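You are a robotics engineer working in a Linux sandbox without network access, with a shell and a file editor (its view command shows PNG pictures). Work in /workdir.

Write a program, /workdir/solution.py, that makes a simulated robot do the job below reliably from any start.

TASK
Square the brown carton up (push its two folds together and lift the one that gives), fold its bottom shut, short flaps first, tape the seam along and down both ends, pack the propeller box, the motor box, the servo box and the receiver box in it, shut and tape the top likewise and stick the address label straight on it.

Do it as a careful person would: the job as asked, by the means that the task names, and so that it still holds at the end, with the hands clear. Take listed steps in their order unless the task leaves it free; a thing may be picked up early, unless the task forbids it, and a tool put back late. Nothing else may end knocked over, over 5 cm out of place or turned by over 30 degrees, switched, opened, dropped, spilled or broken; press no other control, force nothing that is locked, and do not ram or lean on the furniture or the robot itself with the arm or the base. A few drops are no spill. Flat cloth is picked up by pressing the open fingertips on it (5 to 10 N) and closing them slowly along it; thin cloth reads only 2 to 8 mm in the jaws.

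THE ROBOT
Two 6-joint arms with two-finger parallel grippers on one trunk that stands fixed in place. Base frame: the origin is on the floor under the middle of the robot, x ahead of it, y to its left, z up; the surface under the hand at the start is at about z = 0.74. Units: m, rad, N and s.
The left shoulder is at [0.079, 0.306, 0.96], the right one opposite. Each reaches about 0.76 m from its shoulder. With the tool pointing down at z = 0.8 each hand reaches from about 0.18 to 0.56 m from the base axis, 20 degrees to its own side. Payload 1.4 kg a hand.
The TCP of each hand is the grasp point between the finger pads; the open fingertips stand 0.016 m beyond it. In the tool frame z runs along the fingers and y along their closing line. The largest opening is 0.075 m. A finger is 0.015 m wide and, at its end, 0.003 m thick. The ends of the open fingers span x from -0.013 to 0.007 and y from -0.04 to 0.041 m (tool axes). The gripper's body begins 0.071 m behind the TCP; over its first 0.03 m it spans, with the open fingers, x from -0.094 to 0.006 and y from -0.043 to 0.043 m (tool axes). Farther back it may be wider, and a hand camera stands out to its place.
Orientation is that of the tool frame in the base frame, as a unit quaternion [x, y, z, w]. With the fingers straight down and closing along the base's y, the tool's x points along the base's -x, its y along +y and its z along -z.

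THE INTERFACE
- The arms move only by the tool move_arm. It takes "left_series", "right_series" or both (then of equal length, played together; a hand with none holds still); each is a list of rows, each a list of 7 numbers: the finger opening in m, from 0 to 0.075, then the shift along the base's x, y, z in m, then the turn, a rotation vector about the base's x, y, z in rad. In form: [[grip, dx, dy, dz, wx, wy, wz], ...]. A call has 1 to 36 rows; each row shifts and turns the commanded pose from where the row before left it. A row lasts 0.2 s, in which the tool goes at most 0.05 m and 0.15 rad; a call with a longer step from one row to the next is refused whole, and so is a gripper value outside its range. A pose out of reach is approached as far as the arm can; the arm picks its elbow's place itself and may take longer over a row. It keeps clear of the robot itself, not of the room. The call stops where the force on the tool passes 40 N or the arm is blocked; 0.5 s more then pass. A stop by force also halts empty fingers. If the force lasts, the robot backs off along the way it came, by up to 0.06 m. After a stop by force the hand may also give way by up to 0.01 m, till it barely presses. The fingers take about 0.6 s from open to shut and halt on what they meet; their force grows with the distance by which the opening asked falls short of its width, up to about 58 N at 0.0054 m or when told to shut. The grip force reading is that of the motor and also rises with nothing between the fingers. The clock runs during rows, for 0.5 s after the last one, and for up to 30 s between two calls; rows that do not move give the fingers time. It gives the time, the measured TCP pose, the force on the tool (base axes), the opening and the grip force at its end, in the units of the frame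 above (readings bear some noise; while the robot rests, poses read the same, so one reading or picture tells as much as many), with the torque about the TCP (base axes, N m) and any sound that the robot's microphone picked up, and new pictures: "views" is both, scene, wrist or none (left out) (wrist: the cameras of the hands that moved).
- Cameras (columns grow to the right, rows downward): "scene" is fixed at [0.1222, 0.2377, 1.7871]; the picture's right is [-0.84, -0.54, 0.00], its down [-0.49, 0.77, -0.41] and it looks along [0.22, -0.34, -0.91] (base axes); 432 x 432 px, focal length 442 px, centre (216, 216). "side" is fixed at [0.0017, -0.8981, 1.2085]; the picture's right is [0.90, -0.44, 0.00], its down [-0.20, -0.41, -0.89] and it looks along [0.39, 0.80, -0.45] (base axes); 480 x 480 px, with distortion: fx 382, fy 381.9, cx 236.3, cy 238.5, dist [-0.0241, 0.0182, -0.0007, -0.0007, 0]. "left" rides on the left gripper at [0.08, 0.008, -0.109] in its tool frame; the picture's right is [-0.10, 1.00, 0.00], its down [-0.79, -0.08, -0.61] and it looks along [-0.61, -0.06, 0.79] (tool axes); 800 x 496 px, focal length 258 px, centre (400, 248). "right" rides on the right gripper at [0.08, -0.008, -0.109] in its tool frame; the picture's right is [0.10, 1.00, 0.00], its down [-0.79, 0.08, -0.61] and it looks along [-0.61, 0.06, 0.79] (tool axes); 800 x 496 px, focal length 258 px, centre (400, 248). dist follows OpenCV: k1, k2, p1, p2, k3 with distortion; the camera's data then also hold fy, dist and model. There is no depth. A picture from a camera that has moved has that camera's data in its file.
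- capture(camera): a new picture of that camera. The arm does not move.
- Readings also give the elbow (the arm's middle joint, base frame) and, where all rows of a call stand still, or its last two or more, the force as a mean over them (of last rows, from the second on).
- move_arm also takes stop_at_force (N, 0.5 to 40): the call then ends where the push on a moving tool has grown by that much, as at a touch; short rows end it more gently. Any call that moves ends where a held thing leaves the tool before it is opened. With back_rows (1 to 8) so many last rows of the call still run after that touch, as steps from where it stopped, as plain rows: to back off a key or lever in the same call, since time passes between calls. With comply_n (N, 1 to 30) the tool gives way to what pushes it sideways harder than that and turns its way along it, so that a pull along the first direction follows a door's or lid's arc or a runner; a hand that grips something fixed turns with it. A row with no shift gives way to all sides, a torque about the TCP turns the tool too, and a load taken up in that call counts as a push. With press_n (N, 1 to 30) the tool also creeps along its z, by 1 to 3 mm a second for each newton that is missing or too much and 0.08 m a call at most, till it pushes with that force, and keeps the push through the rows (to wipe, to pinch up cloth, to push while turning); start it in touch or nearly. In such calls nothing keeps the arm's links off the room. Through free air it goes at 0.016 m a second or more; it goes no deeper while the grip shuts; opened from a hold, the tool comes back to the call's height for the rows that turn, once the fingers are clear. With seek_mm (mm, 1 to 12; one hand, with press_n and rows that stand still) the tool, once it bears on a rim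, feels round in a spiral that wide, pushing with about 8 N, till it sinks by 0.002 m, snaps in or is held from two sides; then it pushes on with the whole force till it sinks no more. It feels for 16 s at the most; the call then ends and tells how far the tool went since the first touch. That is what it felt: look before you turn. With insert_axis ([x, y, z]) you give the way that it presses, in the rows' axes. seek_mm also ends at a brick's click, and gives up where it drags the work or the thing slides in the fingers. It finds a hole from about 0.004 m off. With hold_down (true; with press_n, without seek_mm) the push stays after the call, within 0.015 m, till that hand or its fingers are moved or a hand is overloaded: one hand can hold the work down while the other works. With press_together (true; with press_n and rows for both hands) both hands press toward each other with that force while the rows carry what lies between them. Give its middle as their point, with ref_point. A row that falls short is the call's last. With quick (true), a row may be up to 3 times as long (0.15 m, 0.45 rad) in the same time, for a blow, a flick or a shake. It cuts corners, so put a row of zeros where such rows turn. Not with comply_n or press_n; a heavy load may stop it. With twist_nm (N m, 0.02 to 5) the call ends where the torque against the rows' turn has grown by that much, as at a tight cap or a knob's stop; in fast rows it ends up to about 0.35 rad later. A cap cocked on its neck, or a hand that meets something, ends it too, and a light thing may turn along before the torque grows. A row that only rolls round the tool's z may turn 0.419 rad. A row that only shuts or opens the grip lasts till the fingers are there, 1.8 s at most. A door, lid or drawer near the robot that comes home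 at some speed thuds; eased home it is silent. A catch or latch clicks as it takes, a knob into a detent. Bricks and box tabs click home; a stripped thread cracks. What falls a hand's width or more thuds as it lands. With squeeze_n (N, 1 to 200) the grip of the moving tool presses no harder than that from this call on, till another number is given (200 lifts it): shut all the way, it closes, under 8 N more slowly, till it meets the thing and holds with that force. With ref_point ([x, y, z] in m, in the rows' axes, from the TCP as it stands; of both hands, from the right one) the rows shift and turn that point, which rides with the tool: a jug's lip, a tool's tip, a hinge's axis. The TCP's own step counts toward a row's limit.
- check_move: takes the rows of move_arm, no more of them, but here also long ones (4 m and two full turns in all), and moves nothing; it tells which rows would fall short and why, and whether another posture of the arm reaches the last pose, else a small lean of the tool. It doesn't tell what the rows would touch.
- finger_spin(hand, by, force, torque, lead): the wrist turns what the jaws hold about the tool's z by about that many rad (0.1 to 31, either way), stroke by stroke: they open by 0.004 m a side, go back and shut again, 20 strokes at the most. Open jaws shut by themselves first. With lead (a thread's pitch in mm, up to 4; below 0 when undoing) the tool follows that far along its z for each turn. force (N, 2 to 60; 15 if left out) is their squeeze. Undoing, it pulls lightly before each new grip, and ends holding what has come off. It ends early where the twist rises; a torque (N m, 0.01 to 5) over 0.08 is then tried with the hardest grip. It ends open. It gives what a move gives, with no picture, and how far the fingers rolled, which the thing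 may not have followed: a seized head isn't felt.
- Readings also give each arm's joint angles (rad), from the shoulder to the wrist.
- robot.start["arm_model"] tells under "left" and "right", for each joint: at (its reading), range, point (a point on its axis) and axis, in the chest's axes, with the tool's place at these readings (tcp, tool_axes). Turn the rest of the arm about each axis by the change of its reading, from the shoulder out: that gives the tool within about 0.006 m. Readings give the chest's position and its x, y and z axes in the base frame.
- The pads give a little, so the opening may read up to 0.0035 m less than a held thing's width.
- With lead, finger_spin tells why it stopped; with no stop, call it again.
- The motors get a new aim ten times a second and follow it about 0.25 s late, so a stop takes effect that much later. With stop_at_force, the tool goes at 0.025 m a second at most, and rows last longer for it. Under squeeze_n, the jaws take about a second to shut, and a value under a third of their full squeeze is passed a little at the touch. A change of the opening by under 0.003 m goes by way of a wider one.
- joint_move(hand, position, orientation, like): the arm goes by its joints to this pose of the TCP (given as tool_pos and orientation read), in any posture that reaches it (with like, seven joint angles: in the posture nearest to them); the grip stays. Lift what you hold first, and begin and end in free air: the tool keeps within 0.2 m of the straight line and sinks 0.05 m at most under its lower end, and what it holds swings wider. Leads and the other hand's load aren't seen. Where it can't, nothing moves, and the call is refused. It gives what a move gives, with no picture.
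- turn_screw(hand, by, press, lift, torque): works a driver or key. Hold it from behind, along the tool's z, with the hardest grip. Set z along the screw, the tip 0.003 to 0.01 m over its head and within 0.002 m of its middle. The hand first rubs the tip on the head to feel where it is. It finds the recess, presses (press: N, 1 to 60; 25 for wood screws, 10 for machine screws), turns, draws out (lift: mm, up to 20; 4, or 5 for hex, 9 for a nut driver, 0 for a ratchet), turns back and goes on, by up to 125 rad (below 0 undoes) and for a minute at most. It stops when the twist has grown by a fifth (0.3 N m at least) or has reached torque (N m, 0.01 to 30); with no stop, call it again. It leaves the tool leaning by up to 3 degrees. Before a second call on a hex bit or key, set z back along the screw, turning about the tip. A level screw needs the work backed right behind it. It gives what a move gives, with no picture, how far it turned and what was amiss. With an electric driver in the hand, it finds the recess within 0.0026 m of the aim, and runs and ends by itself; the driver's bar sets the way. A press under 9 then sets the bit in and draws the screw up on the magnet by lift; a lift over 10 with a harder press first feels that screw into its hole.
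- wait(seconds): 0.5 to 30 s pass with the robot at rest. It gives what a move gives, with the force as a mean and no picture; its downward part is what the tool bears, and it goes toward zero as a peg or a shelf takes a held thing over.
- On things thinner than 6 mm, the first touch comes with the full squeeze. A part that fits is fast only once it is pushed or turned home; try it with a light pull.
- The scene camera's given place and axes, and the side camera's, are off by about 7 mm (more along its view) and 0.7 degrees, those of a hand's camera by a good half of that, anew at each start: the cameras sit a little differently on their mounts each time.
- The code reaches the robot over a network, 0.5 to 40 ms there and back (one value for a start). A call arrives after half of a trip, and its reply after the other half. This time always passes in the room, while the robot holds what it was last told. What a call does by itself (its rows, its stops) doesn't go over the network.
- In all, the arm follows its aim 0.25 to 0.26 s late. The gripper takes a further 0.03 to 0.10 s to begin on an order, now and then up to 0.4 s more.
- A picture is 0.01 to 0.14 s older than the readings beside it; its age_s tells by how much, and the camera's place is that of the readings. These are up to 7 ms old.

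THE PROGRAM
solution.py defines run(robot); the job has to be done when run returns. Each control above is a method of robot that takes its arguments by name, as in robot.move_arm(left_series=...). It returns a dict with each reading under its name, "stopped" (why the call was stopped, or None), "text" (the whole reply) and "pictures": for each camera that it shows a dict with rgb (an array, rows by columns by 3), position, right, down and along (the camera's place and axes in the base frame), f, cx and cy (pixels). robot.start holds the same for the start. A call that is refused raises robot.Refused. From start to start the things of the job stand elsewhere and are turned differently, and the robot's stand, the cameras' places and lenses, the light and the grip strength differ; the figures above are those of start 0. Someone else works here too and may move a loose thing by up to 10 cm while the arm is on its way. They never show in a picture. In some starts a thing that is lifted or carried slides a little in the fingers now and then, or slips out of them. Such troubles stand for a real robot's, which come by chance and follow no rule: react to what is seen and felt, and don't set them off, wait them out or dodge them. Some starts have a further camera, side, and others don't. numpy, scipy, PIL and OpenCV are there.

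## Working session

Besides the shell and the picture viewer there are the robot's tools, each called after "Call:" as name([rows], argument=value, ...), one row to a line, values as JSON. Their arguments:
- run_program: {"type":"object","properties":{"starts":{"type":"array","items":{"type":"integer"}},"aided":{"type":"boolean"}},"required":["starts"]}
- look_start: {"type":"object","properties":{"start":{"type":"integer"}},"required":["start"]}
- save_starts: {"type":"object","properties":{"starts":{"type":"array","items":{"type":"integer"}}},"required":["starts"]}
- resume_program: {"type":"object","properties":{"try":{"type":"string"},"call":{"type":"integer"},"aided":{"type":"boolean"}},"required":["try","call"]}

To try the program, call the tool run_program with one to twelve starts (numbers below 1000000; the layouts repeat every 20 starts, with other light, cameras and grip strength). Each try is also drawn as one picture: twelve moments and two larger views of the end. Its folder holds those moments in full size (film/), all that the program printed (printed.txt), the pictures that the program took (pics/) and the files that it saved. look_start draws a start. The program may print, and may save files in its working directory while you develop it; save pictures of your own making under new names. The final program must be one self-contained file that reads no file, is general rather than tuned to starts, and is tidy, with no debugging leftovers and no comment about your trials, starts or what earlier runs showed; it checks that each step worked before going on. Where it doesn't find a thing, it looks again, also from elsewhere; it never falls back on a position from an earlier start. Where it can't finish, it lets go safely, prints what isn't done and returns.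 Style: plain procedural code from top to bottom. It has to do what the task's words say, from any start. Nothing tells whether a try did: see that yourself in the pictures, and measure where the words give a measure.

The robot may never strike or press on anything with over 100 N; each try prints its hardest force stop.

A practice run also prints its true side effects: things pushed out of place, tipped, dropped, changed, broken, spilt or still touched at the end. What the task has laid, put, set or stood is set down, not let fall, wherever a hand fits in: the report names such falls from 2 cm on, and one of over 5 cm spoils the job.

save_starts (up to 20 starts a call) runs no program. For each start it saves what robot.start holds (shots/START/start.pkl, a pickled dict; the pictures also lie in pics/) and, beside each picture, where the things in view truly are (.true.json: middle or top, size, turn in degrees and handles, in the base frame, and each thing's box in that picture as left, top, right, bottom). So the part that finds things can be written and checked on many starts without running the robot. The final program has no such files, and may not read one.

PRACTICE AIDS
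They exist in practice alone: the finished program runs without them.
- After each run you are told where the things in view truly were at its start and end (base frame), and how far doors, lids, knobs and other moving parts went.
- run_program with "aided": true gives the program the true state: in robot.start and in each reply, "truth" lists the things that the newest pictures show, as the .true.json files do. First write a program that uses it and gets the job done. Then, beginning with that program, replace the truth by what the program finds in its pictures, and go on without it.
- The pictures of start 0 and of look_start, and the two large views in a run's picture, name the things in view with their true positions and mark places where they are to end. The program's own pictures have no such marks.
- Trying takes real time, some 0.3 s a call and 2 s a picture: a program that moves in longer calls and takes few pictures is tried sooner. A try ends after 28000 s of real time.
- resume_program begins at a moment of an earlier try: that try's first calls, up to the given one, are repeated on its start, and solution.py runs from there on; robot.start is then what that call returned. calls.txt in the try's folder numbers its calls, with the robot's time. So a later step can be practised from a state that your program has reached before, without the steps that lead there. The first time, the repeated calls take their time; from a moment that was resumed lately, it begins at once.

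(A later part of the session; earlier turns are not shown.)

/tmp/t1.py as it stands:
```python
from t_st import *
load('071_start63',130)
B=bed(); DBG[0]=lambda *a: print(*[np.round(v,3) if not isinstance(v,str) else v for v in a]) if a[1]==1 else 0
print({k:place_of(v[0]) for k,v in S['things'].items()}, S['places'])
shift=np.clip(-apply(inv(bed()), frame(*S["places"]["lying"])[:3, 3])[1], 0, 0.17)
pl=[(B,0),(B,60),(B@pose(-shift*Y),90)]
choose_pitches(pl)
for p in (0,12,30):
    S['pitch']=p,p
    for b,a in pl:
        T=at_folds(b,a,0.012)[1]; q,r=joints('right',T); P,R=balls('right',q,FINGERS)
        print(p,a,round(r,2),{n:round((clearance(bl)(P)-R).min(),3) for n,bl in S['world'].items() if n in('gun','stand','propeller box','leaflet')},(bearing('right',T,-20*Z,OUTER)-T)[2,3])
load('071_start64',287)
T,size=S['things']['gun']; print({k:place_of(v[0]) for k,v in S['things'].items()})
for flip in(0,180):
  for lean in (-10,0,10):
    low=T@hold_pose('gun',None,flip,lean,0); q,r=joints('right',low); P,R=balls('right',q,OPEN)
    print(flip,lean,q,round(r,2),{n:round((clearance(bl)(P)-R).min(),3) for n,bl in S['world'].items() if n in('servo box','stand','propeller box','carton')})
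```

```bash
cd /workdir/dev; cat tape.py pack.py main.py
```

```text
from flaps import *

TAIL = 0.052


def gun_grip():
    """The tool's pose relative to the middle of the gun that it holds."""
    return shifted(S["held"]["right"][2], -GUN_HEIGHT * Z)


def check_grip():
    """Look how the gun lies in the jaws, and allow for a small shift."""
    name, hold, grip = S["held"]["right"]
    hub = faces_of(name, None)[6:]
    shift, share, _ = fit_shape([look("right", False)], "red", lambda x: apply(measured("right") @ inv(grip), hub + x), np.zeros(3), [0.006] * 3)
    DBG[0]("grip", shift, share)
    require(share > 0.5 and np.linalg.norm(shift) < 0.012, "the gun has slid in the jaws")
    S["held"]["right"] = name, hold, shifted(grip, -shift)


def gun_at(F, y, z, angle):
    """The gun's pose with its roller here in the seam's plane and its handle raised by this angle from the way it goes."""
    R = rot(X, angle) @ np.column_stack([-Y, Z, -X])
    return F @ pose([0, y, z] - R @ ROLLER, R)


def flaps_held(F, top, height, push=0):
    return bearing("left", F @ tip([0, 0.075, top + BOARD + 0.004 + height], axes(-90, 42, 0)), -push * Z)


def carton_held(F, top, height, push=0):
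    return bearing("left", F @ tip([0.062, 0.065, top + BOARD + 0.004 + height], axes(-125, 51, -42)), push * (0.15 * F[:3, 1] - Z))


def press_down(place, F, top, opening, push):
    """Lower the left hand onto the carton's top till it bears on it with this force."""
    lead = hover("left", place(F, top, 0.06), opening)
    go("left", *[shifted(place(F, top, h, p), lead) for h, p in ((0.035, 0), (0.015, 4), (0, 5), (0, push))], speed=0.05)


def let_up(place, F, top):
    go("left", place(F, top, 0.01), place(F, top, 0.05), speed=0.1)
    park("left")


def roller_aim(F, y, z, facing, angle, push, off=0):
    """The aim that presses the roller on this point of the carton, whose normal is tilted to the left by facing."""
    roller, middle = apply(inv(gun_grip()), [ROLLER, ROLL])
    normal = rot(X, -facing) @ Z
    T = gun_at(F, *([y, z] + (0.012 + off) * normal[1:]), angle) @ gun_grip()
    T = bearing("right", shifted(T, F[:3, :3] @ S["lead"]), 4.5 * Z, middle)
    return bearing("right", T, -push * F[:3, :3] @ normal, roller)


def roll(F, *steps, speed=0.04):
    """Take the roller through these steps, keeping it over the seam. Gives its place on the carton."""
    go("right", *[roller_aim(F, *step) for step in steps], speed=speed, spin=0.4)
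    require(holding("right"), "the gun has slipped out")
    now = apply(inv(F) @ measured("right") @ inv(gun_grip()), ROLLER)
    S["lead"][0] -= 0.6 * now[0]
    DBG[0]("roll", steps[-1], now, S["lead"])
    return now


def tape_on(F, top):
    """Hold the flaps shut, start the tape on the right end and roll it up over the edge onto them."""
    up, start = top + BOARD, top + BOARD - TAIL
    lead = S["lead"] = np.zeros(3)
    travel("right", roller_aim(F, -END, start, -90, 120, 0, 0.032))
    check_unmoved()
    press_down(flaps_held, F, top, 0.06, 13)
    check_grip()
    lead[2] = start - roll(F, (-END, start, -90, 120, 0, 0.018))[2]
    roll(F, (-END, start, -90, 120, 0, 0.008))
    roll(F, (-END, start, -90, 120, 8))
    DBG[0]("show", "tape starts")
    roll(F, (-END, start + 0.01, -90, 120, 8))
    S["heard"] = ""
    wall = roll(F, (-END, up - 0.02, -90, 120, 8))[1]
    require(any(roll(F, (-END, up + rise, -90, 112, 6))[1] > wall + 0.012 for rise in (-0.006, 0, 0.006, 0.012, 0.018, 0.024)),
            "the roller does not climb onto the carton")
    lead[2] = 0
    roll(F, (-END + 0.02, up, 0, 100, 0, 0.004))
    roll(F, (-END + 0.02, up, 0, 95, 0, -0.003), (-END + 0.024, up, 0, 90, 9))
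    roll(F, (-0.07, up, 0, 82, 9))
    require(roll(F, (-0.04, up, 0, 80, 9))[1] > -0.07, "the roller does not run along the seam")
    expect(upper=90)
    let_up(flaps_held, F, top)


def tape_off(F, top):
    """Roll the tape on to the left end and down it, and cut it there."""
    up, low = top + BOARD, 36
    roll(F, (0.02, up, 0, 60, 9))
    S["lead"][1] = 0.08 - roll(F, (0.08, up, 0, low, 8))[1]
    press_down(carton_held, F, top, 0, 18)
    level = roll(F, (0.095, up, 0, low, 8))[2]
    require(any(roll(F, (END + beyond, up, 0, low, 7, -0.002))[2] < level - 0.008 for beyond in (-0.008, 0, 0.008, 0.016, 0.024)), "the roller does not leave the top")
    edge, S["lead"][1] = level - 0.012, 0
    S["lead"][2] = edge - 0.024 - roll(F, (END, edge - 0.024, 90, low, 0, 0.004))[2]
    roll(F, (END, edge - 0.024, 90, low, 0, -0.004), (END, edge - 0.028, 90, low, 8), speed=0.03)
    roll(F, (END, edge - 0.04, 90, low, 8), speed=0.03)
    roll(F, (END, edge - TAIL, 90, low, 8), speed=0.03)
    S["strips"].append("torn" if "snap" in S["heard"] else "whole")
    DBG[0]("show", "tape down")
    roll(F, (END, edge - TAIL, 90, low, 0, 0.004))
    let_up(carton_held, F, top)
    roll(F, (END, edge - TAIL, 90, 66, 1))
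    roll(F, (END, up - 0.04, 90, 66, 0, 0.06), (END, up + 0.06, 90, 70, 0, 0.06), speed=0.1)


def tape_share(views, points, across, normal):
    """How much of this line, on a face with this normal, differs in colour from the card on both sides, or None if the views show too little."""
    strips, votes = points + np.array([-0.058, 0, 0.058])[:, None, None] * across, np.zeros(len(points))
    for view in views:
        if unit(view["T"][:3, 3] - points.mean(0)) @ normal > 0.45:
            redness = table_map(view, "redness", strips)
            if redness[::2].any():
                votes += (redness[1] != 0) * np.where(np.abs(redness[1] - np.median(redness[::2][redness[::2] != 0])) > 0.022, 1, -0.45)
    return (votes[votes != 0] > 0).mean() if (votes != 0).mean() > 0.6 else None


def taped():
    """Look whether tape runs along the seam and down both ends."""
    views, (F, top) = see_carton(), carton_frame()
    stretches = [("right", np.linspace([0, -0.11, 0], [0, 0.11, 0], 24), Z)]
    stretches += [(hand, np.linspace([0, s * END, -0.012], [0, s * END, -0.03], 8), s * F[:3, 1]) for hand, s in zip(HANDS, (1, -1))]
    for hand, points, normal in stretches:
        points = apply(F, points + (top + BOARD) * Z)
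        for k in range(4):
            share = tape_share(views, points, F[:3, 0], normal)
            DBG[0]("taped", normal, share)
            if (share or 0) > 0.7:
                break
            if k == 3 or (k and share is not None):
                return False
            travel(hand, vantage(hand, points.mean(0), 0.24, k, normal))
            views.append(look(hand))
            park(hand)
    S["guesses"] = []
    expect(upper=90)
    return True


def tape_seam():
    fetch("gun")
    F, top = carton_frame()
    tape_on(F, top)
    tape_off(F, top)
    put_away("right")


def sealed():
    """Whether a whole strip, or two torn ones over each other, are seen to hold the flaps."""
    return ("whole" in S["strips"] or len(S["strips"]) > 1) and taped()
from tape import *

LANES = {"propeller box": 0.036, "motor box": -0.024, "servo box": -0.024, "receiver box": 0.036}


def in_carton(name):
    """Look into the carton for this box."""
    F, top = carton_frame()
    travel("right", F @ pose([0, -0.008, 0.25], rot(Y, -12) @ aim(-Z, -Y)))
    for view in (look("right"), look("scene")):
        mouth = paint(view, [apply(F, cuboid((-WIDE / 2, -LONG / 2, top), (WIDE / 2, LONG / 2, top)))])
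        far = np.linalg.norm(view["T"][:3, 3] - F[:3, 3])
        area = (tint(view, BOXES[name][0])[..., 1] > 0.5)[mouth > view["hidden"]].sum() * (far / view["f"]) ** 2
        DBG[0]("inside", name, area)
        if area > 0.0005:
            return True
    return False


def stow(name):
    """Put a box into the carton, on what is in its lane. The hand only just fits the carton's length."""
    fetch(name)
    F, lane, size = carton_frame()[0], LANES[name], S["things"][name][1]
    floor = 2 * BOARD + sum(S["things"][other][1][2] for other in S["packed"] if LANES[other] == lane)
    depth = apply(inv(S["held"]["right"][2]), cuboid(*box_corners(size)))[:, 2].max()
    tilt = 0 if lane < 0 else 10 if floor < 0.02 else 5
    at = lambda y, z, tilt=tilt: F @ pose([lane, -y, z], rot(Y, -tilt) @ aim(-Z, -Y))
    above, entry, low = at(0.008, 0.25, 12), at(0.008, 0.125), at(-0.014, floor + depth + 0.0003 * tilt + 0.001)
    lead = hover("right", above)
    require(holding("right"), f"the {name} has slipped out")
    check_unmoved()
    go("right", shifted(at(0.008, 0.18), lead), shifted(entry, lead), speed=0.1)
    lead = settle({"right": entry})["right"]
    go("right", shifted(at(-0.014, 0.1), lead), speed=0.06)
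    lead = lower("right", low, lead)
    release("right")
    go("right", *[shifted(T, lead) for T in (at(-0.014, 0.1), entry, at(0.008, 0.18), above)], speed=0.1)


def pack(name):
    if name in S["world"] or not in_carton(name):
        stow(name)
        require(in_carton(name), f"the {name} is not in the carton")
    S["packed"].append(name)
    see_carton()
from label import *


def patch(place, half_x, half_y):
    return block(frame(*place), (-half_x, -half_y, 0), (half_x, half_y, 0.1))


def along(place, y):
    return place_of(frame(*place) @ pose(y * Y))


def plan_work():
    """Choose where the flat carton is opened, where it then lies, where it is stood up and where it is worked on."""
    (x, y, yaw), first = S["carton"][:3], S["first"]
    opened = np.array([x, y, yaw])
    if carton_faces(S["carton"])[..., 0].min() < 0.175:
        opened[[0, 2]] = max(x, 0.355), np.clip(yaw, -8 * DEGREE, 3 * DEGREE)
    work = np.array([np.interp(first[0], [0.31, 0.33, 0.44, 0.54], [0.373, 0.39, 0.39, 0.49]), np.clip(first[1], -0.155, -0.125), 32 * DEGREE])
    S["places"] = dict(opened=opened, lying=along(opened, WIDE / 2 - np.clip(y + 0.22, 0.05, 0.17)), work=work,
                       stood=work + (0, 0, -29 * DEGREE), tipped=work + (0, -0.025, -24 * DEGREE))


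def keep_free(opening):
    """Note the room that the carton and the hands need, with or without what opening it takes."""
    at = S["places"]
    S["zones"] = [patch(at["work"], 0.09, END + 0.01)]
    if not upright():
        S["zones"] += [patch(at["tipped"], 0.136, END), patch((at["tipped"] + at["work"]) / 2, 0.11, END), patch(along(at["tipped"], 0.15), 0.06, 0.03)]
    if opening:
        S["zones"] += [patch(place, 0.136, END) for place in (at["lying"], (at["lying"] + at["stood"]) / 2)] + [patch(at["stood"], 0.1, END)]
        S["zones"] += [patch(at["opened"], 0.136, 0.195)] * int(needs_drag())
        for flat in (frame(*S["carton"][:3]), frame(*at["opened"])):
            S["zones"] += [block(flat, (-0.02, 0.2, 0), (0.04, 0.24, 0.1)), block(flat, (-0.01, -0.265, 0), (0.09, -0.2, 0.1))]


def needs_drag():
    return shear() > 80 and carton_faces(S["carton"])[..., 0].min() < 0.175


def upright():
    return not lying() and S["carton"][8] > 0.8


def make_room(opening):
    """Move the loose things out of the room kept for the carton, and from where the carton would shut the right hand out."""
    keep_free(opening)
    for name in ("gun", *BOXES):
        if name not in S["packed"]:
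            T, size = where(name)
            clear = clearance(zones_for(name))(apply(T, footprint(name, size))).min()
            DBG[0]("room", name, clear)
            if clear < 0.006 or (opening and name in BOXES and T[1, 3] < -0.08 and not ready_holds(name, T, size, True)):
                move(name, False)


def look_round():
    place, views = survey()
    S["first"] = place
    K = frame(*place)
    S["carton"] = np.r_[place, 88 * DEGREE, np.zeros(8), 1]
    expect()
    for names, near in ((["gun"], (0.05, -0.32, 0)), (["propeller box"], (0.19, 0, 0)), (["motor box", "servo box", "receiver box", "label"], (0.02, 0.34, 0))):
        views += find(names, apply(K, near))
    del S["world"]["unseen"]
    S["edges"] = table_edges(views)
    plan_work()


def square_up():
    if shear() > 80:
        plan_work()
    if needs_drag():
        make_room(True)
        drag(S["places"]["opened"])
    if shear() > 30:
        make_room(True)
        S["tries"] += 1
        open_up(np.clip(-apply(inv(bed()), frame(*S["places"]["lying"])[:3, 3])[1], 0, 0.17), (0.007, 0.0085, 0.01)[S["tries"] % 3])
    if 6 < shear() <= 30:
        bend_again()
    require(abs(shear()) < 9, "the carton does not stay square")


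def off_spot():
    off = S["carton"][:3] - S["places"]["work"]
    return np.hypot(*off[:2]) > 0.035 or abs(off[2]) > 9 * DEGREE


def to_work_spot():
    """Bring the standing carton to where both hands get at it."""
    if off_spot():
        make_room(False)
        if np.abs(flaps()[2:]).max() < 25:
            set_square(S["places"]["work"])
        else:
            clamp_and_carry(S["places"]["work"], False)
        require(not off_spot(), "the carton is not where it is worked on")


def stand_up():
    if lying():
        clamp_and_carry(S["places"]["stood"], True)
    require(not lying(), "the carton does not stand")
    to_work_spot()


def short_flaps():
    if flaps()[2:].min() < 35:
        to_work_spot()
        fold_short(*(((100, 135), (60, 80)) if upright() else ((150, 150), (88, 88))))
    require(flaps()[2:].min() > 35, "a short flap still stands up")


def long_flaps():
    if flaps()[:2].min() < 35:
        to_work_spot()
        fold_long(upright())
    require(flaps()[:2].min() > 35 and flaps()[2:].min() > 60, "the long flaps do not lie over the short ones")


def tape():
    if not sealed():
        to_work_spot()
        make_room(False)
        tape_seam()
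        require(sealed(), "no whole strip covers the seam and both ends")
    S["strips"] = []


def turn_over():
    make_room(False)
    if not lying() and not upright():
        clamp_and_carry(S["places"]["tipped"], True)
    if lying():
        clamp_and_carry(S["places"]["work"] + (0.012, 0, 0), True)
    require(upright(), "the carton does not stand on its bottom")


def pack_boxes():
    for name in BOXES:
        if name not in S["packed"]:
            to_work_spot()
            keep_free(False)
            pack(name)


def withdraw(hand):
    """Let go of what is only pinched, and draw the hand back and up from whatever it touches."""
    T = measured(hand)
    go(hand, T, speed=0.08)
    if not holding(hand) and not len(S["load"][hand]):
        go(hand, T, T, T, grip=min(OPEN, gap(hand) + 0.015))
    for away in (unit(1.5 * Z - T[:3, 2]), Z, unit(Z + X), X):
        if joints(hand, shifted(T, 0.06 * away))[1] > -0.02:
            go(hand, shifted(T, 0.06 * away), speed=0.06)
            break
    if np.any(np.greater(apart(as_read(hand), S["sent"][hand]), (0.012, 0.08))):
        S["sent"][hand] = as_read(hand)


def rest(hand):
    """Park the hand and give it that pose outright, since a stop leaves its aim in doubt."""
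    park(hand)
    T = to_read(hand, parking(hand))
    S["reading"] = S["robot"].joint_move(hand=hand, position=T[:3, 3].tolist(), orientation=Rotation.from_matrix(T[:3, :3]).as_quat().tolist(),
                                         like=list(S["reading"][hand + "_joint angles"]))
    S["sent"][hand] = T


def back_off():
    """Get both hands clear of whatever they touch."""
    for action in (withdraw, park, rest):
        for hand in HANDS:
            try:
                action(hand)
            except (Trouble, S["robot"].Refused) as trouble:
                print(f"While backing off: {trouble}")


def attempt(step, tries):
    """Try a step till it has worked, looking at the carton anew after each failure."""
    for k in range(tries):
        try:
            if k and "places" in S:
                see_carton()
                let_go()
            step()
            return True
        except (Trouble, S["robot"].Refused) as trouble:
            print(f"Trouble: {trouble}")
            DBG[0]("trouble")
            back_off()
    return False


def let_go():
    for hand in HANDS:
        if holding(hand):
            put_away(hand)
    park(*HANDS)


STEPS = (("find the things", look_round, 3), ("square the carton up", square_up, 5), ("stand it up", stand_up, 3),
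         ("fold the bottom's short flaps", short_flaps, 3), ("fold the bottom's long flaps", long_flaps, 3), ("tape the bottom", tape, 5),
         ("turn the carton over", turn_over, 3), ("pack the boxes", pack_boxes, 8), ("fold the top's short flaps", short_flaps, 3),
         ("fold the top's long flaps", long_flaps, 3), ("tape the top", tape, 5), ("stick the label on", stick_label, 3))


def run(robot):
    begin(robot)
    furnish()
    S.update(packed=[], strips=[], tries=0)
    for k, (_, step, tries) in enumerate(STEPS):
        if not attempt(step, tries):
            print("Not done:", ", ".join(what for what, _, _ in STEPS[k:]))
            break
    attempt(let_go, 2)
    attempt(return_label, 2)
```

```bash
cd /workdir/dev; cp /tmp/t1.py t_1.py; python3 t_1.py 2>&1 | cut -c1-400; cat dry.py | head -120
```

```text
{'gun': array([ 0.304, -0.541,  0.18 ]), 'propeller box': array([ 0.561, -0.422,  1.042]), 'motor box': array([ 0.372,  0.151, -0.022]), 'servo box': array([0.467, 0.233, 0.035]), 'receiver box': array([0.478, 0.098, 0.679]), 'label': array([0.668, 0.095, 0.152])} {'opened': array([ 0.436, -0.179, -0.328]), 'lying': array([ 0.448, -0.146, -0.328]), 'work': array([ 0.39 , -0.155,  0.559]), 'stood':
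merit 1 -24 0.012 0.014
merit 1 -18 0.013 0.024
merit 1 -12 0.009 0.034
merit 1 -6 0.008 0.043
merit 1 0 0.009 0.051
merit 1 6 0.008 0.05
merit 1 12 0.01 0.048
merit 1 18 0.01 0.046
merit 1 24 0.013 0.043
merit 1 30 0.017 0.039
0 0 0.9 {'stand': np.float64(0.076), 'leaflet': np.float64(0.214), 'propeller box': np.float64(0.073), 'gun': np.float64(0.009)} -0.020937117516805714
0 60 0.55 {'stand': np.float64(0.138), 'leaflet': np.float64(0.266), 'propeller box': np.float64(0.188), 'gun': np.float64(0.167)} -0.020688521920749103
0 90 0.46 {'stand': np.float64(0.137), 'leaflet': np.float64(0.269), 'propeller box': np.float64(0.212), 'gun': np.float64(0.208)} -0.01659759216722667
12 0 0.9 {'stand': np.float64(0.054), 'leaflet': np.float64(0.237), 'propeller box': np.float64(0.096), 'gun': np.float64(0.01)} -0.01703097222347738
12 60 0.7 {'stand': np.float64(0.141), 'leaflet': np.float64(0.278), 'propeller box': np.float64(0.199), 'gun': np.float64(0.168)} -0.019670038011533886
12 90 0.46 {'stand': np.float64(0.137), 'leaflet': np.float64(0.269), 'propeller box': np.float64(0.212), 'gun': np.float64(0.208)} -0.01659759216722667
30 0 0.52 {'stand': np.float64(0.032), 'leaflet': np.float64(0.273), 'propeller box': np.float64(0.131), 'gun': np.float64(0.017)} -0.022433734768763536
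30 60 0.91 {'stand': np.float64(0.142), 'leaflet': np.float64(0.295), 'propeller box': np.float64(0.212), 'gun': np.float64(0.169)} -0.021521713497329675
30 90 0.46 {'stand': np.float64(0.137), 'leaflet': np.float64(0.269), 'propeller box': np.float64(0.212), 'gun': np.float64(0.208)} -0.01659759216722667
{'gun': array([ 0.287, -0.592, -0.035]), 'propeller box': array([ 0.481, -0.5  ,  1.061]), 'motor box': array([ 0.307,  0.056, -0.259]), 'servo box': array([ 0.2  , -0.541,  0.008]), 'receiver box': array([ 0.339,  0.188, -1.612]), 'label': array([ 0.548,  0.083, -0.47 ])}
0 -10 [-1.248  0.53   2.144  0.406  0.163  1.934] 0.13 {'stand': np.float64(0.105), 'carton': np.float64(0.241), 'propeller box': np.float64(0.163), 'servo box': np.float64(-0.006)}
0 0 [-1.169  0.541  2.063  0.537  0.     2.008] 0.05 {'stand': np.float64(0.106), 'carton': np.float64(0.236), 'propeller box': np.float64(0.139), 'servo box': np.float64(-0.006)}
0 10 [-1.092  0.584  1.96   0.684 -0.152  2.092] -0.03 {'stand': np.float64(0.106), 'carton': np.float64(0.231), 'propeller box': np.float64(0.115), 'servo box': np.float64(-0.006)}
180 -10 [-0.944  0.73   1.772  0.747 -0.137 -0.901] 0.79 {'stand': np.float64(0.122), 'carton': np.float64(0.218), 'propeller box': np.float64(0.115), 'servo box': np.float64(-0.007)}
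180 0 [-1.005  0.633  1.898  0.611  0.    -0.969] 0.93 {'stand': np.float64(0.122), 'carton': np.float64(0.225), 'propeller box': np.float64(0.13), 'servo box': np.float64(-0.007)}
180 10 [-1.075  0.557  2.008  0.487  0.15  -1.033] 1.03 {'stand': np.float64(0.117), 'carton': np.float64(0.231), 'propeller box': np.float64(0.146), 'servo box': np.float64(-0.007)}
"""dry.py LAYOUT...: the whole job against a robot that tracks perfectly, with faked vision."""
import sys,os,time,pickle,traceback
sys.path.insert(0,'/workdir/dev')
import numpy as np, build
from t_lay import LAY
np.set_printoptions(precision=3,suppress=True,linewidth=200)
LEAF=pickle.load(open('/workdir/tmp/leaf.pkl','rb'))
GUN={11:dict(centre=[0.325,-0.469],yaw=4)}
VERB=os.environ.get('V')
def dry(n,seed=0):
    G={}; exec(compile(build.joined(True).replace('-0.003 < sunk < 0.012','True'),'lib','exec'),G); globals().update({k:v for k,v in G.items() if not k.startswith('__')})
    K,th=LAY[n]; rng=np.random.default_rng(n+100*seed); true={}
    for name in BOXES: t=th[name]; true[name]=frame(*t['centre'][:2],np.radians(t['yaw']))
    t=th['address label']; true['label']=frame(*t['centre'][:2],np.radians(t['yaw']+90))
    t=th.get('red tape gun') or GUN.get(n); true['gun']=frame(*t['centre'][:2],np.radians(t['yaw'])) if t and not seed else K@frame(rng.uniform(-0.03,0.05),rng.uniform(-0.34,-0.275),np.radians(rng.uniform(-16,10)),0)
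    start=pickle.load(open(f'/workdir/shots/{n}/start.pkl','rb')); notes={}; out=[]
    def where_():
        return '<'.join([f.name for f in traceback.extract_stack() if f.filename=='lib' and f.name not in('run','attempt','play','go','go_both','<lambda>','<genexpr>','<dictcomp>','<listcomp>')][::-1][:3])
    class Fake:
        Refused=KeyboardInterrupt
        def __init__(s): s.start=start; s.r={k:v for k,v in start.items() if k!='pictures'}; s.r.update(stopped=None,text=''); s.T={h:as_read(h,start) for h in HANDS}; s.calls=0
        def move_arm(s,**kw):
            w=where_(); s.calls+=1
            for i in range(max(len(kw.get(h+'_series',[])) for h in HANDS)):
                B={}
                for h in HANDS:
                    if h+'_series' in kw:
                        row=kw[h+'_series'][i]; s.T[h]=pose(s.T[h][:3,3]+row[1:4],turn(row[4:])@s.T[h][:3,:3]); g=row[0]
                        if g<0.005 and h in S['held']: g=s.r[h+'_finger_gap']
                        elif g<0.005 and w.startswith('take'):
                            name=sys._getframe(3).f_locals['name']; g=BOXES[name][1][1] if name in BOXES else 0.022
                        elif g<0.005: g=0.002
                        s.r[h+'_finger_gap']=g
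                    q,room=joints(h,s.T[h]); B[h]=P,r=balls(h,q,s.r[h+'_finger_gap'])
                    if h+'_series' not in kw: continue
                    def low(k,v): notes[(w,h[0],k)]=min(notes.get((w,h[0],k),1),v)
                    if room<0.02: low('J%d'%np.minimum(q-LIMITS[:,0],LIMITS[:,1]-q).argmin(),room)
                    for name,bl in S['world'].items():
                        if name=='carton' and not any(k in w.split('<')[0] for k in('travel','take','release','lower','put','peel')) or name in BOXES and w.startswith(('take','settle<take','put')) or name=='gun' and w.startswith(('take','settle<take','put')) or name=='label' and 'peel' in w: continue
                        d=clearance(bl)(P)-r
                        if name=='table':
                            d[len(d)-11-len(S['load'][h]):-11]=1
                            if 'fold' in w or 'drag' in w or 'bend_over' in w: d[[0,1,12,13]]=1
                        if d.min()<(0.004 if name!='carton' else -0.003): low(name,d.min())
                d=(np.linalg.norm(B['left'][0][:,None]-B['right'][0],axis=2)-B['left'][1][:,None]-B['right'][1]).min()
                if d<0.004: notes[(w,'b','arms')]=min(notes.get((w,'b','arms'),1),d)
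            for h in HANDS:
                s.r[h+'_tool_pos']=list(s.T[h][:3,3]); s.r[h+'_orientation']=list(Rotation.from_matrix(s.T[h][:3,:3]).as_quat())
            s.r['t']+=0.5+0.2*(i+1); return dict(s.r)
        def joint_move(s,**kw): return dict(s.r)
        def wait(s,seconds): s.r['t']+=seconds; return dict(s.r)
    def survey():
        go_both([parking("left")],[parking("right")],{h:OPEN for h in HANDS})
        S['edges0']=np.vstack([__import__('scipy.spatial').spatial.ConvexHull(apply(frame(*LEAF[n][:2],-13*DEGREE),[[x,y,0] for x in(-0.467,0.15) for y in(-0.45,0.47)])[:,:2]).equations,[1,0,-0.71]]); S['world']['unseen']=[block(np.eye(4),(0,-2,TABLE),(2,2,TABLE+0.085))]; S['world']['leaflet']=[block(frame(*LEAF[n])@pose(0*X,rot(Y,30)),(-0.005,-0.215,0),(0.2,0.215,0.305))]; return place_of(K),[]
    def spot(name,views,near,span):
        if span==0.02: return False
        if name in S['things']: true[name]=S['things'][name][0]
        note(name,true[name],BOXES[name][1] if name in BOXES else None); return True
    def fit_carton(views,x,search): return x,1,0
    real=G['require']
    def require(c,m):
        if 'roller' not in m and 'fold does' not in m: real(c,m)
    def dbg(*a):
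        if a[0]=='pitch': out.append(str(a[1]).replace(' ',''))
        if a[0]=='move': out.append(f'{a[1][:3]}:{a[2][0]}{a[3]}->{np.round(a[4][:2]*1e3).astype(int)}{np.degrees(a[4][2]):.0f}')
        if a[0]=='trouble' and os.environ.get('STOP'):
            pickle.dump({k:v for k,v in S.items() if k!='robot'},open('/workdir/tmp/S.pkl','wb')); tb=sys.exc_info()[2]
            while tb.tb_next:
                tb=tb.tb_next; print(tb.tb_frame.f_code.co_name,tb.tb_lineno,{k:v for k,v in tb.tb_frame.f_locals.items() if k in('hand','name','hold','T','q','room','grip','goal')})
            print(*out,sys.exc_info()[1],flush=True); os._exit(0)
        if a[0]=='trouble': out.append('TROUBLE '+traceback.format_exc().strip().splitlines()[-1]+' @'+'<'.join([f.name for f in traceback.extract_tb(sys.exc_info()[2])][::-1][:5]))
        if a[0]=='carton':
            for name,(T,size) in S['things'].items():
                if name in S['world']:
                    d=clearance(S['world']['carton'])(apply(T,footprint(name,size))).min()
                    if d<0.008: notes[(where_(),'c',name)]=d
            d=clearance(S['world']['stand']+S['world']['leaflet'])(carton_faces(S['carton']).reshape(-1,3)).min()
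            if d<0.015 and shear()<80: notes[(where_(),'c','room')]=d
    put0=G['release']
    def stowed(name): return name not in S['world'] and name not in [v[0] for v in S['held'].values()]
    G.update(table_edges=lambda v:S['edges0'],check_things=lambda v:0,check_grip=lambda:0,survey=survey,spot=spot,look=lambda *a:None,fit_carton=fit_carton,check_unmoved=lambda:0,require=require,taped=lambda:flaps().min()>85,in_carton=stowed,label_on_carton=lambda:label_place(),print=lambda *a:0)
    DBG[0]=dbg; t0=time.time(); F=Fake(); G['run'](F)
    print(f'== {n} t={F.r["t"]:.0f} calls={F.calls} cpu={time.time()-t0:.0f}',*out,flush=True)
    return notes
if __name__=='__main__':
    allnotes={}
    for a in sys.argv[1:]:
        try:
            for k,v in dry(int(a)%20,int(a)//20).items(): allnotes.setdefault(k,[]).append((a,v))
        except Exception: print(a,traceback.format_exc()[-500:]); break
    for k,v in allnotes.items(): print(*k,' '.join(f'{a}:{x*(100 if k[2][0]=="J" else 1000):.0f}' for a,x in v))
```

```bash
cd /workdir/dev; ./G 071_start63 | cut -c1-220 | head -60; cat G
```

```text
1== MARK 0 find the things: call 1 t=1 wall 2 cpu 1
39  > survey [ 0.437 -0.173 -0.329] [0.257 0.868 1.875 0.798 1.843 1.174 0.677 0.658 0.921 1.398 0.703 1.346 0.587 0.797 1.617 0.978 0.635] 0.0001
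39  > leaflet [0.259 0.046 0.146] -10.4503 0.8993
43  > spot gun [ 0.36 -0.52 -0.03] 1.16 0.93 [0.001 0.001 0.005] | err [ 3. -5.] 0 z 0.029 age 0
47  > spot propeller box [ 0.63  -0.218  1.303] 1.14 0.98 [0.001 0.001 0.007] | err [ 3. -3.] -0 z 0.017 age 0
51  > spot motor box [ 0.372  0.151 -0.022] 0.92 0.91 [0.002 0.002 0.052] | err [-1. -2.] 1 z 0.020 age 0
51  > spot servo box [0.467 0.233 0.035] 1.02 0.98 [0.001 0.001 0.008] | err [-1. -1.] 0 z 0.018 age 0
51  > spot receiver box [0.478 0.098 0.679] 1.10 0.98 [0.001 0.001 0.011] | err [-1. -3.] -0 z 0.013 age 0
51  > spot label [0.668 0.095 0.152] 0.98 0.89 [0.002 0.001 0.021] | err [-0. -1.] -0 z 0.075 age 0
52== MARK 1 square the carton up: call 52 t=117 wall 261 cpu 42
52  > move propeller box right (0, -10, -8) [ 0.56  -0.42   1.047] (0, -10, 0)
57  > spot propeller box [ 0.627 -0.218  1.31 ] 0.67 0.98 [0.002 0.002 0.006] | err [ 0. -3.] 0 z 0.017 age 0
64  > shut propeller box 0.0351
76  > spot propeller box [ 0.561 -0.422  1.042] 0.65 0.98 [0.002 0.002 0.006] | err [ 1. -5.] -0 z 0.017 age 0
77  > pitch [12, 30]
#88 t=160 sink<meet_folds L e=-2,-2,11 a=1 F=0,-0,3 g=0.0 R e=-3,3,16 a=3 F=-1,-2,3 g=45.0  STOP row 4 (right hand): passed its limit at 53 N (the readings are from after the stop)
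88Trouble: stopped in row 4 (right hand): the force on the tool passed its limit at 53 N (the readings are from after the stop); the commanded pose is now the measured one
88  > TROUBLE stopped in row 4 (right hand): the force on the tool passed its limit at 53 N (the readings are from after the stop); the commanded pose is now the measured one @ play<go_both<sink<meet_folds<open
90  > show trouble mid 0.440 -0.170 0.007 yaw -109 tilt 0 LW=2
107  > carton 0.436 -0.179 yaw -18.8 sh 86 up [ 0 -1  1  1] lo [ 0 -1  0  0] L share 0.98 | TRUE LW=2
107  > move gun right (180, 0, 0) [ 0.3   -0.54   0.175] (180, 0, 0)
112  > spot gun [ 0.357 -0.522 -0.025] 0.63 0.68 [0.002 0.002 0.005] | err [ 0. -7.] 1 z 0.029 age 0
116  > shut gun 0.0219
129  > spot gun [ 0.304 -0.541  0.18 ] 0.50 0.74 [0.002 0.002 0.006] | err [ 0. -7.] 0 z 0.029 age 0
130  > pitch [12, 30]
#142 t=223 sink<meet_folds L e=-1,1,10 a=0 F=0,1,3 g=0.2 R e=-3,4,13 a=3 F=-5,-4,11 g=44.6  STOP row 4 (right hand): passed its limit at 49 N (the readings are from after the stop)
142Trouble: stopped in row 4 (right hand): the force on the tool passed its limit at 49 N (the readings are from after the stop); the commanded pose is now the measured one
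142  > TROUBLE stopped in row 4 (right hand): the force on the tool passed its limit at 49 N (the readings are from after the stop); the commanded pose is now the measured one @ play<go_both<sink<meet_folds<ope
144  > show trouble LW=2
161  > carton 0.435 -0.183 yaw -18.7 sh 86 up [ 0 -1  1  1] lo [ 0 -1  0  1] L share 0.98 | TRUE LW=2
161  > pitch [12, 30]
#172 t=263 sink<meet_folds L e=-2,1,9 a=1 F=-0,1,4 g=0.0 R e=-3,4,13 a=3 F=-6,-2,12 g=44.3  STOP row 4 (right hand): passed its limit at 50 N (the readings are from after the stop)
172Trouble: stopped in row 4 (right hand): the force on the tool passed its limit at 50 N (the readings are from after the stop); the commanded pose is now the measured one
172  > TROUBLE stopped in row 4 (right hand): the force on the tool passed its limit at 50 N (the readings are from after the stop); the commanded pose is now the measured one @ play<go_both<sink<meet_folds<ope
174  > show trouble LW=2
191  > carton 0.434 -0.187 yaw -18.7 sh 86 up [ 0 -2  0  1] lo [ 0 -1  0  1] L share 0.97 | TRUE LW=2
191  > pitch [12, 30]
#201 t=303 sink<meet_folds L e=-2,2,9 a=1 F=-2,0,0 g=0.0 R e=-2,3,14 a=3 F=-1,-2,3 g=45.2  STOP row 4 (right hand): passed its limit at 45 N (the readings are from after the stop)
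201Trouble: stopped in row 4 (right hand): the force on the tool passed its limit at 45 N (the readings are from after the stop); the commanded pose is now the measured one
201  > TROUBLE stopped in row 4 (right hand): the force on the tool passed its limit at 45 N (the readings are from after the stop); the commanded pose is now the measured one @ play<go_both<sink<meet_folds<ope
203  > show trouble LW=2
220  > carton 0.433 -0.190 yaw -18.7 sh 86 up [ 0 -1  0  1] lo [ 0 -1  0  1] L share 0.97 | TRUE LW=2
220  > pitch [12, 30]
#230 t=343 sink<meet_folds L e=-2,2,9 a=1 F=-0,1,4 g=0.0 R e=-1,3,14 a=3 F=-2,-3,5 g=45.2  STOP row 4 (right hand): passed its limit at 48 N (the readings are from after the stop)
230Trouble: stopped in row 4 (right hand): the force on the tool passed its limit at 48 N (the readings are from after the stop); the commanded pose is now the measured one
230  > TROUBLE stopped in row 4 (right hand): the force on the tool passed its limit at 48 N (the readings are from after the stop); the commanded pose is now the measured one @ play<go_both<sink<meet_folds<ope
232  > show trouble LW=2
244  > show end 
#!/bin/bash
# G RUN_startK [from [to]] : summary lines, or everything between two calls
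f=$(ls -d /workdir/runs/*$1 | tail -1)/log.txt
if [ -z "$2" ]; then awk '/^#/{n=substr($1,2)} /^==|^  > |Trouble|STOP|!|backing/ && !/> (roll|carry|room|bare)/{print (substr($0,1,1)=="#"?"":n) $0}' $f | cut -c1-210
else awk -v a=$2 -v b=${3:-99999} '/^#/{n=substr($1,2)+0} n>=a&&n<=b' $f | grep -v " pic " | cut -c1-210; fi
```

```bash
cd /workdir/dev; cat see.py
```

```text
from survey import *

BOXES = {"propeller box": ("yellow", (0.14, 0.036, 0.034)), "motor box": ("red", (0.052, 0.052, 0.04)),
         "servo box": ("blue", (0.066, 0.042, 0.036)), "receiver box": ("green", (0.072, 0.044, 0.026))}
ROLL, ROLLER, HANDLE = np.array([0.033, 0.0096, 0]), np.array([0.138, -0.0525, 0]), -0.0178
GUN_HEIGHT, LABEL_HEIGHT = 0.029, 0.075
END = LONG / 2 + BOARD
SIDES = (-X, X, Y, -Y)


def box_corners(size):
    return np.multiply(size, (-0.5, -0.5, 0)), np.multiply(size, (0.5, 0.5, 1))


def box_faces(lo, hi):
    return cuboid(lo, hi)[[[0, 1, 3, 2], [4, 5, 7, 6], [0, 1, 5, 4], [2, 3, 7, 6], [0, 2, 6, 4], [1, 3, 7, 5]]]


def gun_faces():
    """The red parts of the gun, its handle and hub. x runs along the handle toward the roll, z up from the lying gun's middle."""
    hub = ROLL + 0.025 * Z
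    rim = [hub + rot(Z, a) @ (0.0357 * X) for a in range(0, 361, 15)]
    return np.vstack([box_faces((-0.1535, HANDLE - 0.0098, -0.013), (-0.026, HANDLE + 0.0098, 0.013)), [[hub, *rim[k:k + 3]] for k in range(0, 24, 2)]])


def label_faces():
    """The label round its middle. x runs away from the tab that stands out of the feeder."""
    return np.array([[[-0.057, -0.038, 0], [0.057, -0.038, 0], [0.057, 0.038, 0], [-0.057, 0.038, 0]]])


def faces_of(name, size):
    """The coloured faces of a thing that lies at the origin."""
    if name in BOXES:
        return box_faces(*box_corners(size))
    return gun_faces() + GUN_HEIGHT * Z if name == "gun" else label_faces() + LABEL_HEIGHT * Z


def colour_of(name):
    return BOXES[name][0] if name in BOXES else "red" if name == "gun" else "white"


def thing_blocks(name, T, size=None):
    """What a thing takes up when it lies on the table at T."""
    if name in BOXES:
        return [block(T, *box_corners(size))]
    if name == "label":
        return [block(T, (-0.034, -0.06, 0), (0.088, 0.06, LABEL_HEIGHT)), block(T, (-0.057, -0.038, LABEL_HEIGHT - 0.002), (0, 0.038, LABEL_HEIGHT))]
    return [block(T, (-0.022, -0.045, 0), (0.087, 0.064, 0.058)), block(T, (0.06, -0.066, 0), (0.153, 0, 0.056)),
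            block(T, (-0.154, HANDLE - 0.011, 0), (-0.02, HANDLE + 0.011, 0.046))]


def note(name, T, size=None):
    S["things"][name] = T, size
    S["world"][name] = thing_blocks(name, T, size)


def spot(name, views, near, span):
    """Look for a thing on the table in these views, within span of near. Notes it and tells whether it is there."""
    if name in BOXES:
        a, b, c = BOXES[name][1]
        sizes = sorted({(a, b, c), (a, c, b), (b, c, a)}, key=lambda size: size != S["things"].get(name, (None, (a, b, c)))[1])
        shapes = [(size, range(-45, 45, 15) if size[0] == size[1] else range(-90, 90, 15)) for size in sizes if size[2] < 0.08]
    else:
        shapes = [(None, range(-180, 180, 10) if name == "gun" else range(-80, 81, 10))]
    alike = corners_of(S["world"].get({"motor box": "gun", "gun": "motor box"}.get(name), []))
    views = [dict(view, hidden=view["hidden"] | paint(view, alike, 3)) for view in views]
    colour, found = colour_of(name), []
    for size, yaws in shapes:
        faces, yaws = faces_of(name, size), np.radians(yaws) + near[2]
        place, score = match(views, colour, faces, match(views, colour, faces, near, span, yaws)[0], 0.03, yaws)
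        place, share, doubt = fit_shape(views, colour, lambda x: apply(frame(*x), faces), place, [0.02, 0.02, 0.3])
        DBG[0]("spot", name, place, score, share, doubt)
        if score > 0.35 and share > 0.55 and (doubt < (0.004, 0.004, 0.08)).all():
            found.append((share - 0.15 * bool(found), frame(*place), size))
        if share > 0.7:
            break
    if found:
        note(name, *max(found, key=lambda f: f[0])[1:])
    return bool(found)


def vantage(hand, target, distance, elsewhere=0, facing=Z):
    """A pose from which the hand's camera sees the target, which faces that way."""
    chance, clear, home = np.random.default_rng(elsewhere), gauge(hand), joints(hand, parking(hand))[0]
    now, best = (aimed(hand) @ S["mount"][hand])[:3, 3], (-np.inf, parking(hand))
    for azimuth, slope, roll, down, far in chance.uniform([0, 20, 0, 14, 0.85], [360, 60, 360, 28, 1.25], (400, 5)):
        d = rot(Z, azimuth) @ rot(Y, slope) @ Z * distance * far
        if unit(d) @ facing > 0.5 and np.linalg.norm(target + d - now) > 0.12 * bool(elsewhere):
            T = pose(target + d, aim(-d, Z) @ rot(Z, roll) @ rot(X, -down)) @ inv(S["mount"][hand])
            q, room = joints(hand, T)
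            if room > 0.15:
                score = min(clear(*balls(hand, q, OPEN)).min(), 0.06) - 0.006 * np.linalg.norm(q - home)
                best = max(best, (score, T), key=lambda b: b[0])
    return best[1]


def find(names, near):
    """Look for these things round a place, and again from elsewhere and farther off till they are found."""
    for k, side in enumerate((0, 0, 0.2, -0.2, 0.45, -0.45)):
        target = np.array([near[0], np.clip(near[1] + side, -0.6, 0.4), TABLE])
        hand = HANDS[int(target[1] < -0.08)]
        travel(hand, vantage(hand, target, 0.3 + 0.02 * k, k))
        views = [look(hand)]
        park(hand)
        views.insert(0, look("scene"))
        names = [name for name in names if not spot(name, views, np.r_[target[:2], 0], 0.3)]
        if not names:
            return views
    raise Trouble(f"the {names[0]} is not found")


def table_edges(views):
    """The table's near, left and right edge, as rows (nx, ny, offset)."""
    cells = level_grid(S["carton"], 0.75, TABLE)
    seen_as = sum(table_map(view, "table", cells) for view in views)
    near = clearance(world_without("table", "stand", "leaflet"))(cells.reshape(-1, 3)).reshape(seen_as.shape)
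    parts = cv2.connectedComponents(cv2.morphologyEx(((seen_as > 0.3) | (near < 0.01)).astype(np.uint8), cv2.MORPH_OPEN, np.ones((5, 5))))[1]
    votes = np.where((parts == parts[len(parts) // 2, len(parts) // 2]) | (near < 0.02), 1, -0.6)
    shown = (seen_as != 0) & (clear_of_stand(cells[..., None, :]) > 0.01)
    cells, votes = cells[shown] - frame(*S["carton"][:3])[:3, 3], votes[shown]

    def edge(n, along, least, most, beyond):
        band = (cells @ n > beyond) & (cells @ along > least) & (cells @ along < most)
        strips = np.bincount((cells[band] @ n / CELL).astype(int), votes[band])
        k = np.cumsum(strips).argmax() + 1
        return min(strips[k - 3:k].sum(), -2 * strips[k:k + 3].sum()), *n[:2], -k * CELL - n[:2] @ S["carton"][:2]

    fits = [np.array([edge(-x, y, -0.4, 0.4, 0), edge(y, x, -0.15, 0.4, 0.3), edge(-y, x, -0.15, 0.4, 0.3)])
            for x, y, _ in (rot(Z, yaw).T for yaw in range(-35, 36))]
    return max(fits, key=lambda fit: fit[:, 0].sum())[:, 1:]


def carton_faces(x):
    """The carton's walls and flaps. x holds its place, its shear, the angles of its upper and its lower flaps, and whether it lies.

    The flaps come in the order near, far, left, right. A lying carton has its upper flaps away from the robot."""
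    faces, lying = [], round(x[12])
    for n, upper, lower in zip(SIDES, x[4:8], x[8:12]):
        middle, edge = n * (WIDE / 2 + BOARD, END, 0), np.abs(n[[1, 0, 2]]) * (WIDE / 2 + BOARD, END, 0)
        faces.append([middle + s * edge + z * HIGH / 2 * Z for s, z in ((-1, -1), (1, -1), (1, 1), (-1, 1))])
        for s, angle in ((1, upper), (-1, lower)):
            over = BOARD * np.sin(angle) ** 2 * abs(n[0])
            root, out = middle + s * (HIGH / 2 + over) * Z, (FLAP + over) * (s * np.cos(angle) * Z - np.sin(angle) * n)
            faces.append([root - 0.96 * edge, root + 0.96 * edge, root + 0.96 * edge + out, root - 0.96 * edge + out])
    faces = np.array(faces) @ np.array([[np.cos(x[3]), np.sin(x[3]), 0], Y, Z]) * (1, 1 - 0.026 * np.sin(x[3]) ** 2, 1)
    middle = WIDE / 2 * np.cos(x[3]) + BOARD if lying else rim_height(x) - HIGH / 2
    return apply(frame(*x[:3]) @ pose(middle * Z, rot(Y, 90 * lying)), faces)


def rim_height(x):
    return HIGH + (BOARD if x[8] > 0.8 else FLAP)


def carton_frame():
    """The carton's frame on the table, and the height of its upper hinges when it stands."""
    return frame(*S["carton"][:3]), rim_height(S["carton"])


def shear():
    return np.degrees(S["carton"][3])


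def flaps():
    return np.degrees(S["carton"][4:8])


def lying():
    return S["carton"][12] > 0.5


def expect(place=None, shear=None, upper=None, lower=None, lying=None):
    """Change what is believed of the carton (angles in degrees), and what it takes up."""
    x = S["carton"] = S["carton"].copy()
    for part, value, scale in ((x[:3], place, 1), (x[3:4], shear, DEGREE), (x[4:8], upper, DEGREE), (x[8:12], lower, DEGREE), (x[12:], lying, 1)):
        part[:] = part if value is None else np.multiply(value, scale)
    S["guesses"].insert(0, x)
    S["world"]["carton"] = [block(pose(q.mean(0), aim(np.cross(q[1] - q[0], q[3] - q[0]), q[1] - q[0])), -half, half)
                            for q in carton_faces(x) for half in [np.r_[np.linalg.norm(q[[1, 3]] - q[0], axis=1), BOARD] / 2]]


def fit_carton(views, x, search):
    """Fit the carton to these views, beginning at x or, with search, at the place round it that suits the first view best."""
    shut = np.abs(x[4:12] - np.pi / 2) < 0.02
    spread = np.r_[0.03, 0.03, 0.2, (0.3 if shut.any() else 10) * DEGREE, np.where(shut, 0.1, [12] * 4 + [2] * 4) * DEGREE, 0.001]
    if search:
        faces = carton_faces(np.r_[0, 0, 0, x[3:]]) - TABLE * Z
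        x = np.r_[match(views[:1], "brown", faces, x[:3], 0.18, x[2] + np.radians(np.arange(-42, 43, 6)))[0], x[3:]]
    return fit_shape(views, "brown", carton_faces, x, spread)


def check_things(views):
    """Look for the things that are no longer where they were noted."""
    scene = views[0]
    hidden = scene["hidden"] | paint(scene, carton_faces(S["carton"]), 3)
    for name in ("gun", *BOXES):
        if name in S["world"]:
            T, size = S["things"][name]
            shown = paint(scene, apply(T, faces_of(name, size))) > hidden
            like = tint(scene, colour_of(name))[..., 1][shown]
            if len(like) > 100 and like.mean() < 0.4:
                DBG[0]("moved", name, like.mean())
                if not spot(name, views, place_of(T), 0.15):
                    del S["world"][name]


def see_carton():
    """Measure the carton from three sides, and tell which of the states expected of it since the last look it is in. Gives the views."""
    for k in range(3):
        for hand in HANDS:
            travel(hand, vantage(hand, np.r_[S["carton"][:2], TABLE + 0.08], 0.38, k))
        views, best = [look(hand) for hand in HANDS], (None, 0)
        park(*HANDS)
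        views.insert(0, look("scene"))
        for search in (False, True):
            for x in S["guesses"]:
                if best[1] < 0.85 - 0.1 * search:
                    fit = fit_carton(views, x, search)
                    DBG[0]("guess", x, *fit)
                    best = fit if fit[1] > best[1] + 0.06 else best
        DBG[0]("carton", *best)
        if best[1] > 0.5 - 0.075 * k:
            S["carton"], S["guesses"] = best[0], []
            expect()
            check_things(views)
            return views
    raise Trouble("the carton is not found as it should be")


def check_unmoved():
    """Make sure that no bare table shows where the carton should be."""
    view = look("scene")
    inside = cv2.erode(paint(view, carton_faces(S["carton"])), np.ones((5, 5))) > view["hidden"]
    bare = cv2.morphologyEx((inside & (tint(view, "table")[..., 1] > 0.5)).astype(np.uint8), cv2.MORPH_OPEN, np.ones((3, 3))).sum()
    DBG[0]("bare", bare)
    require(bare < 80, "the carton has moved")
```

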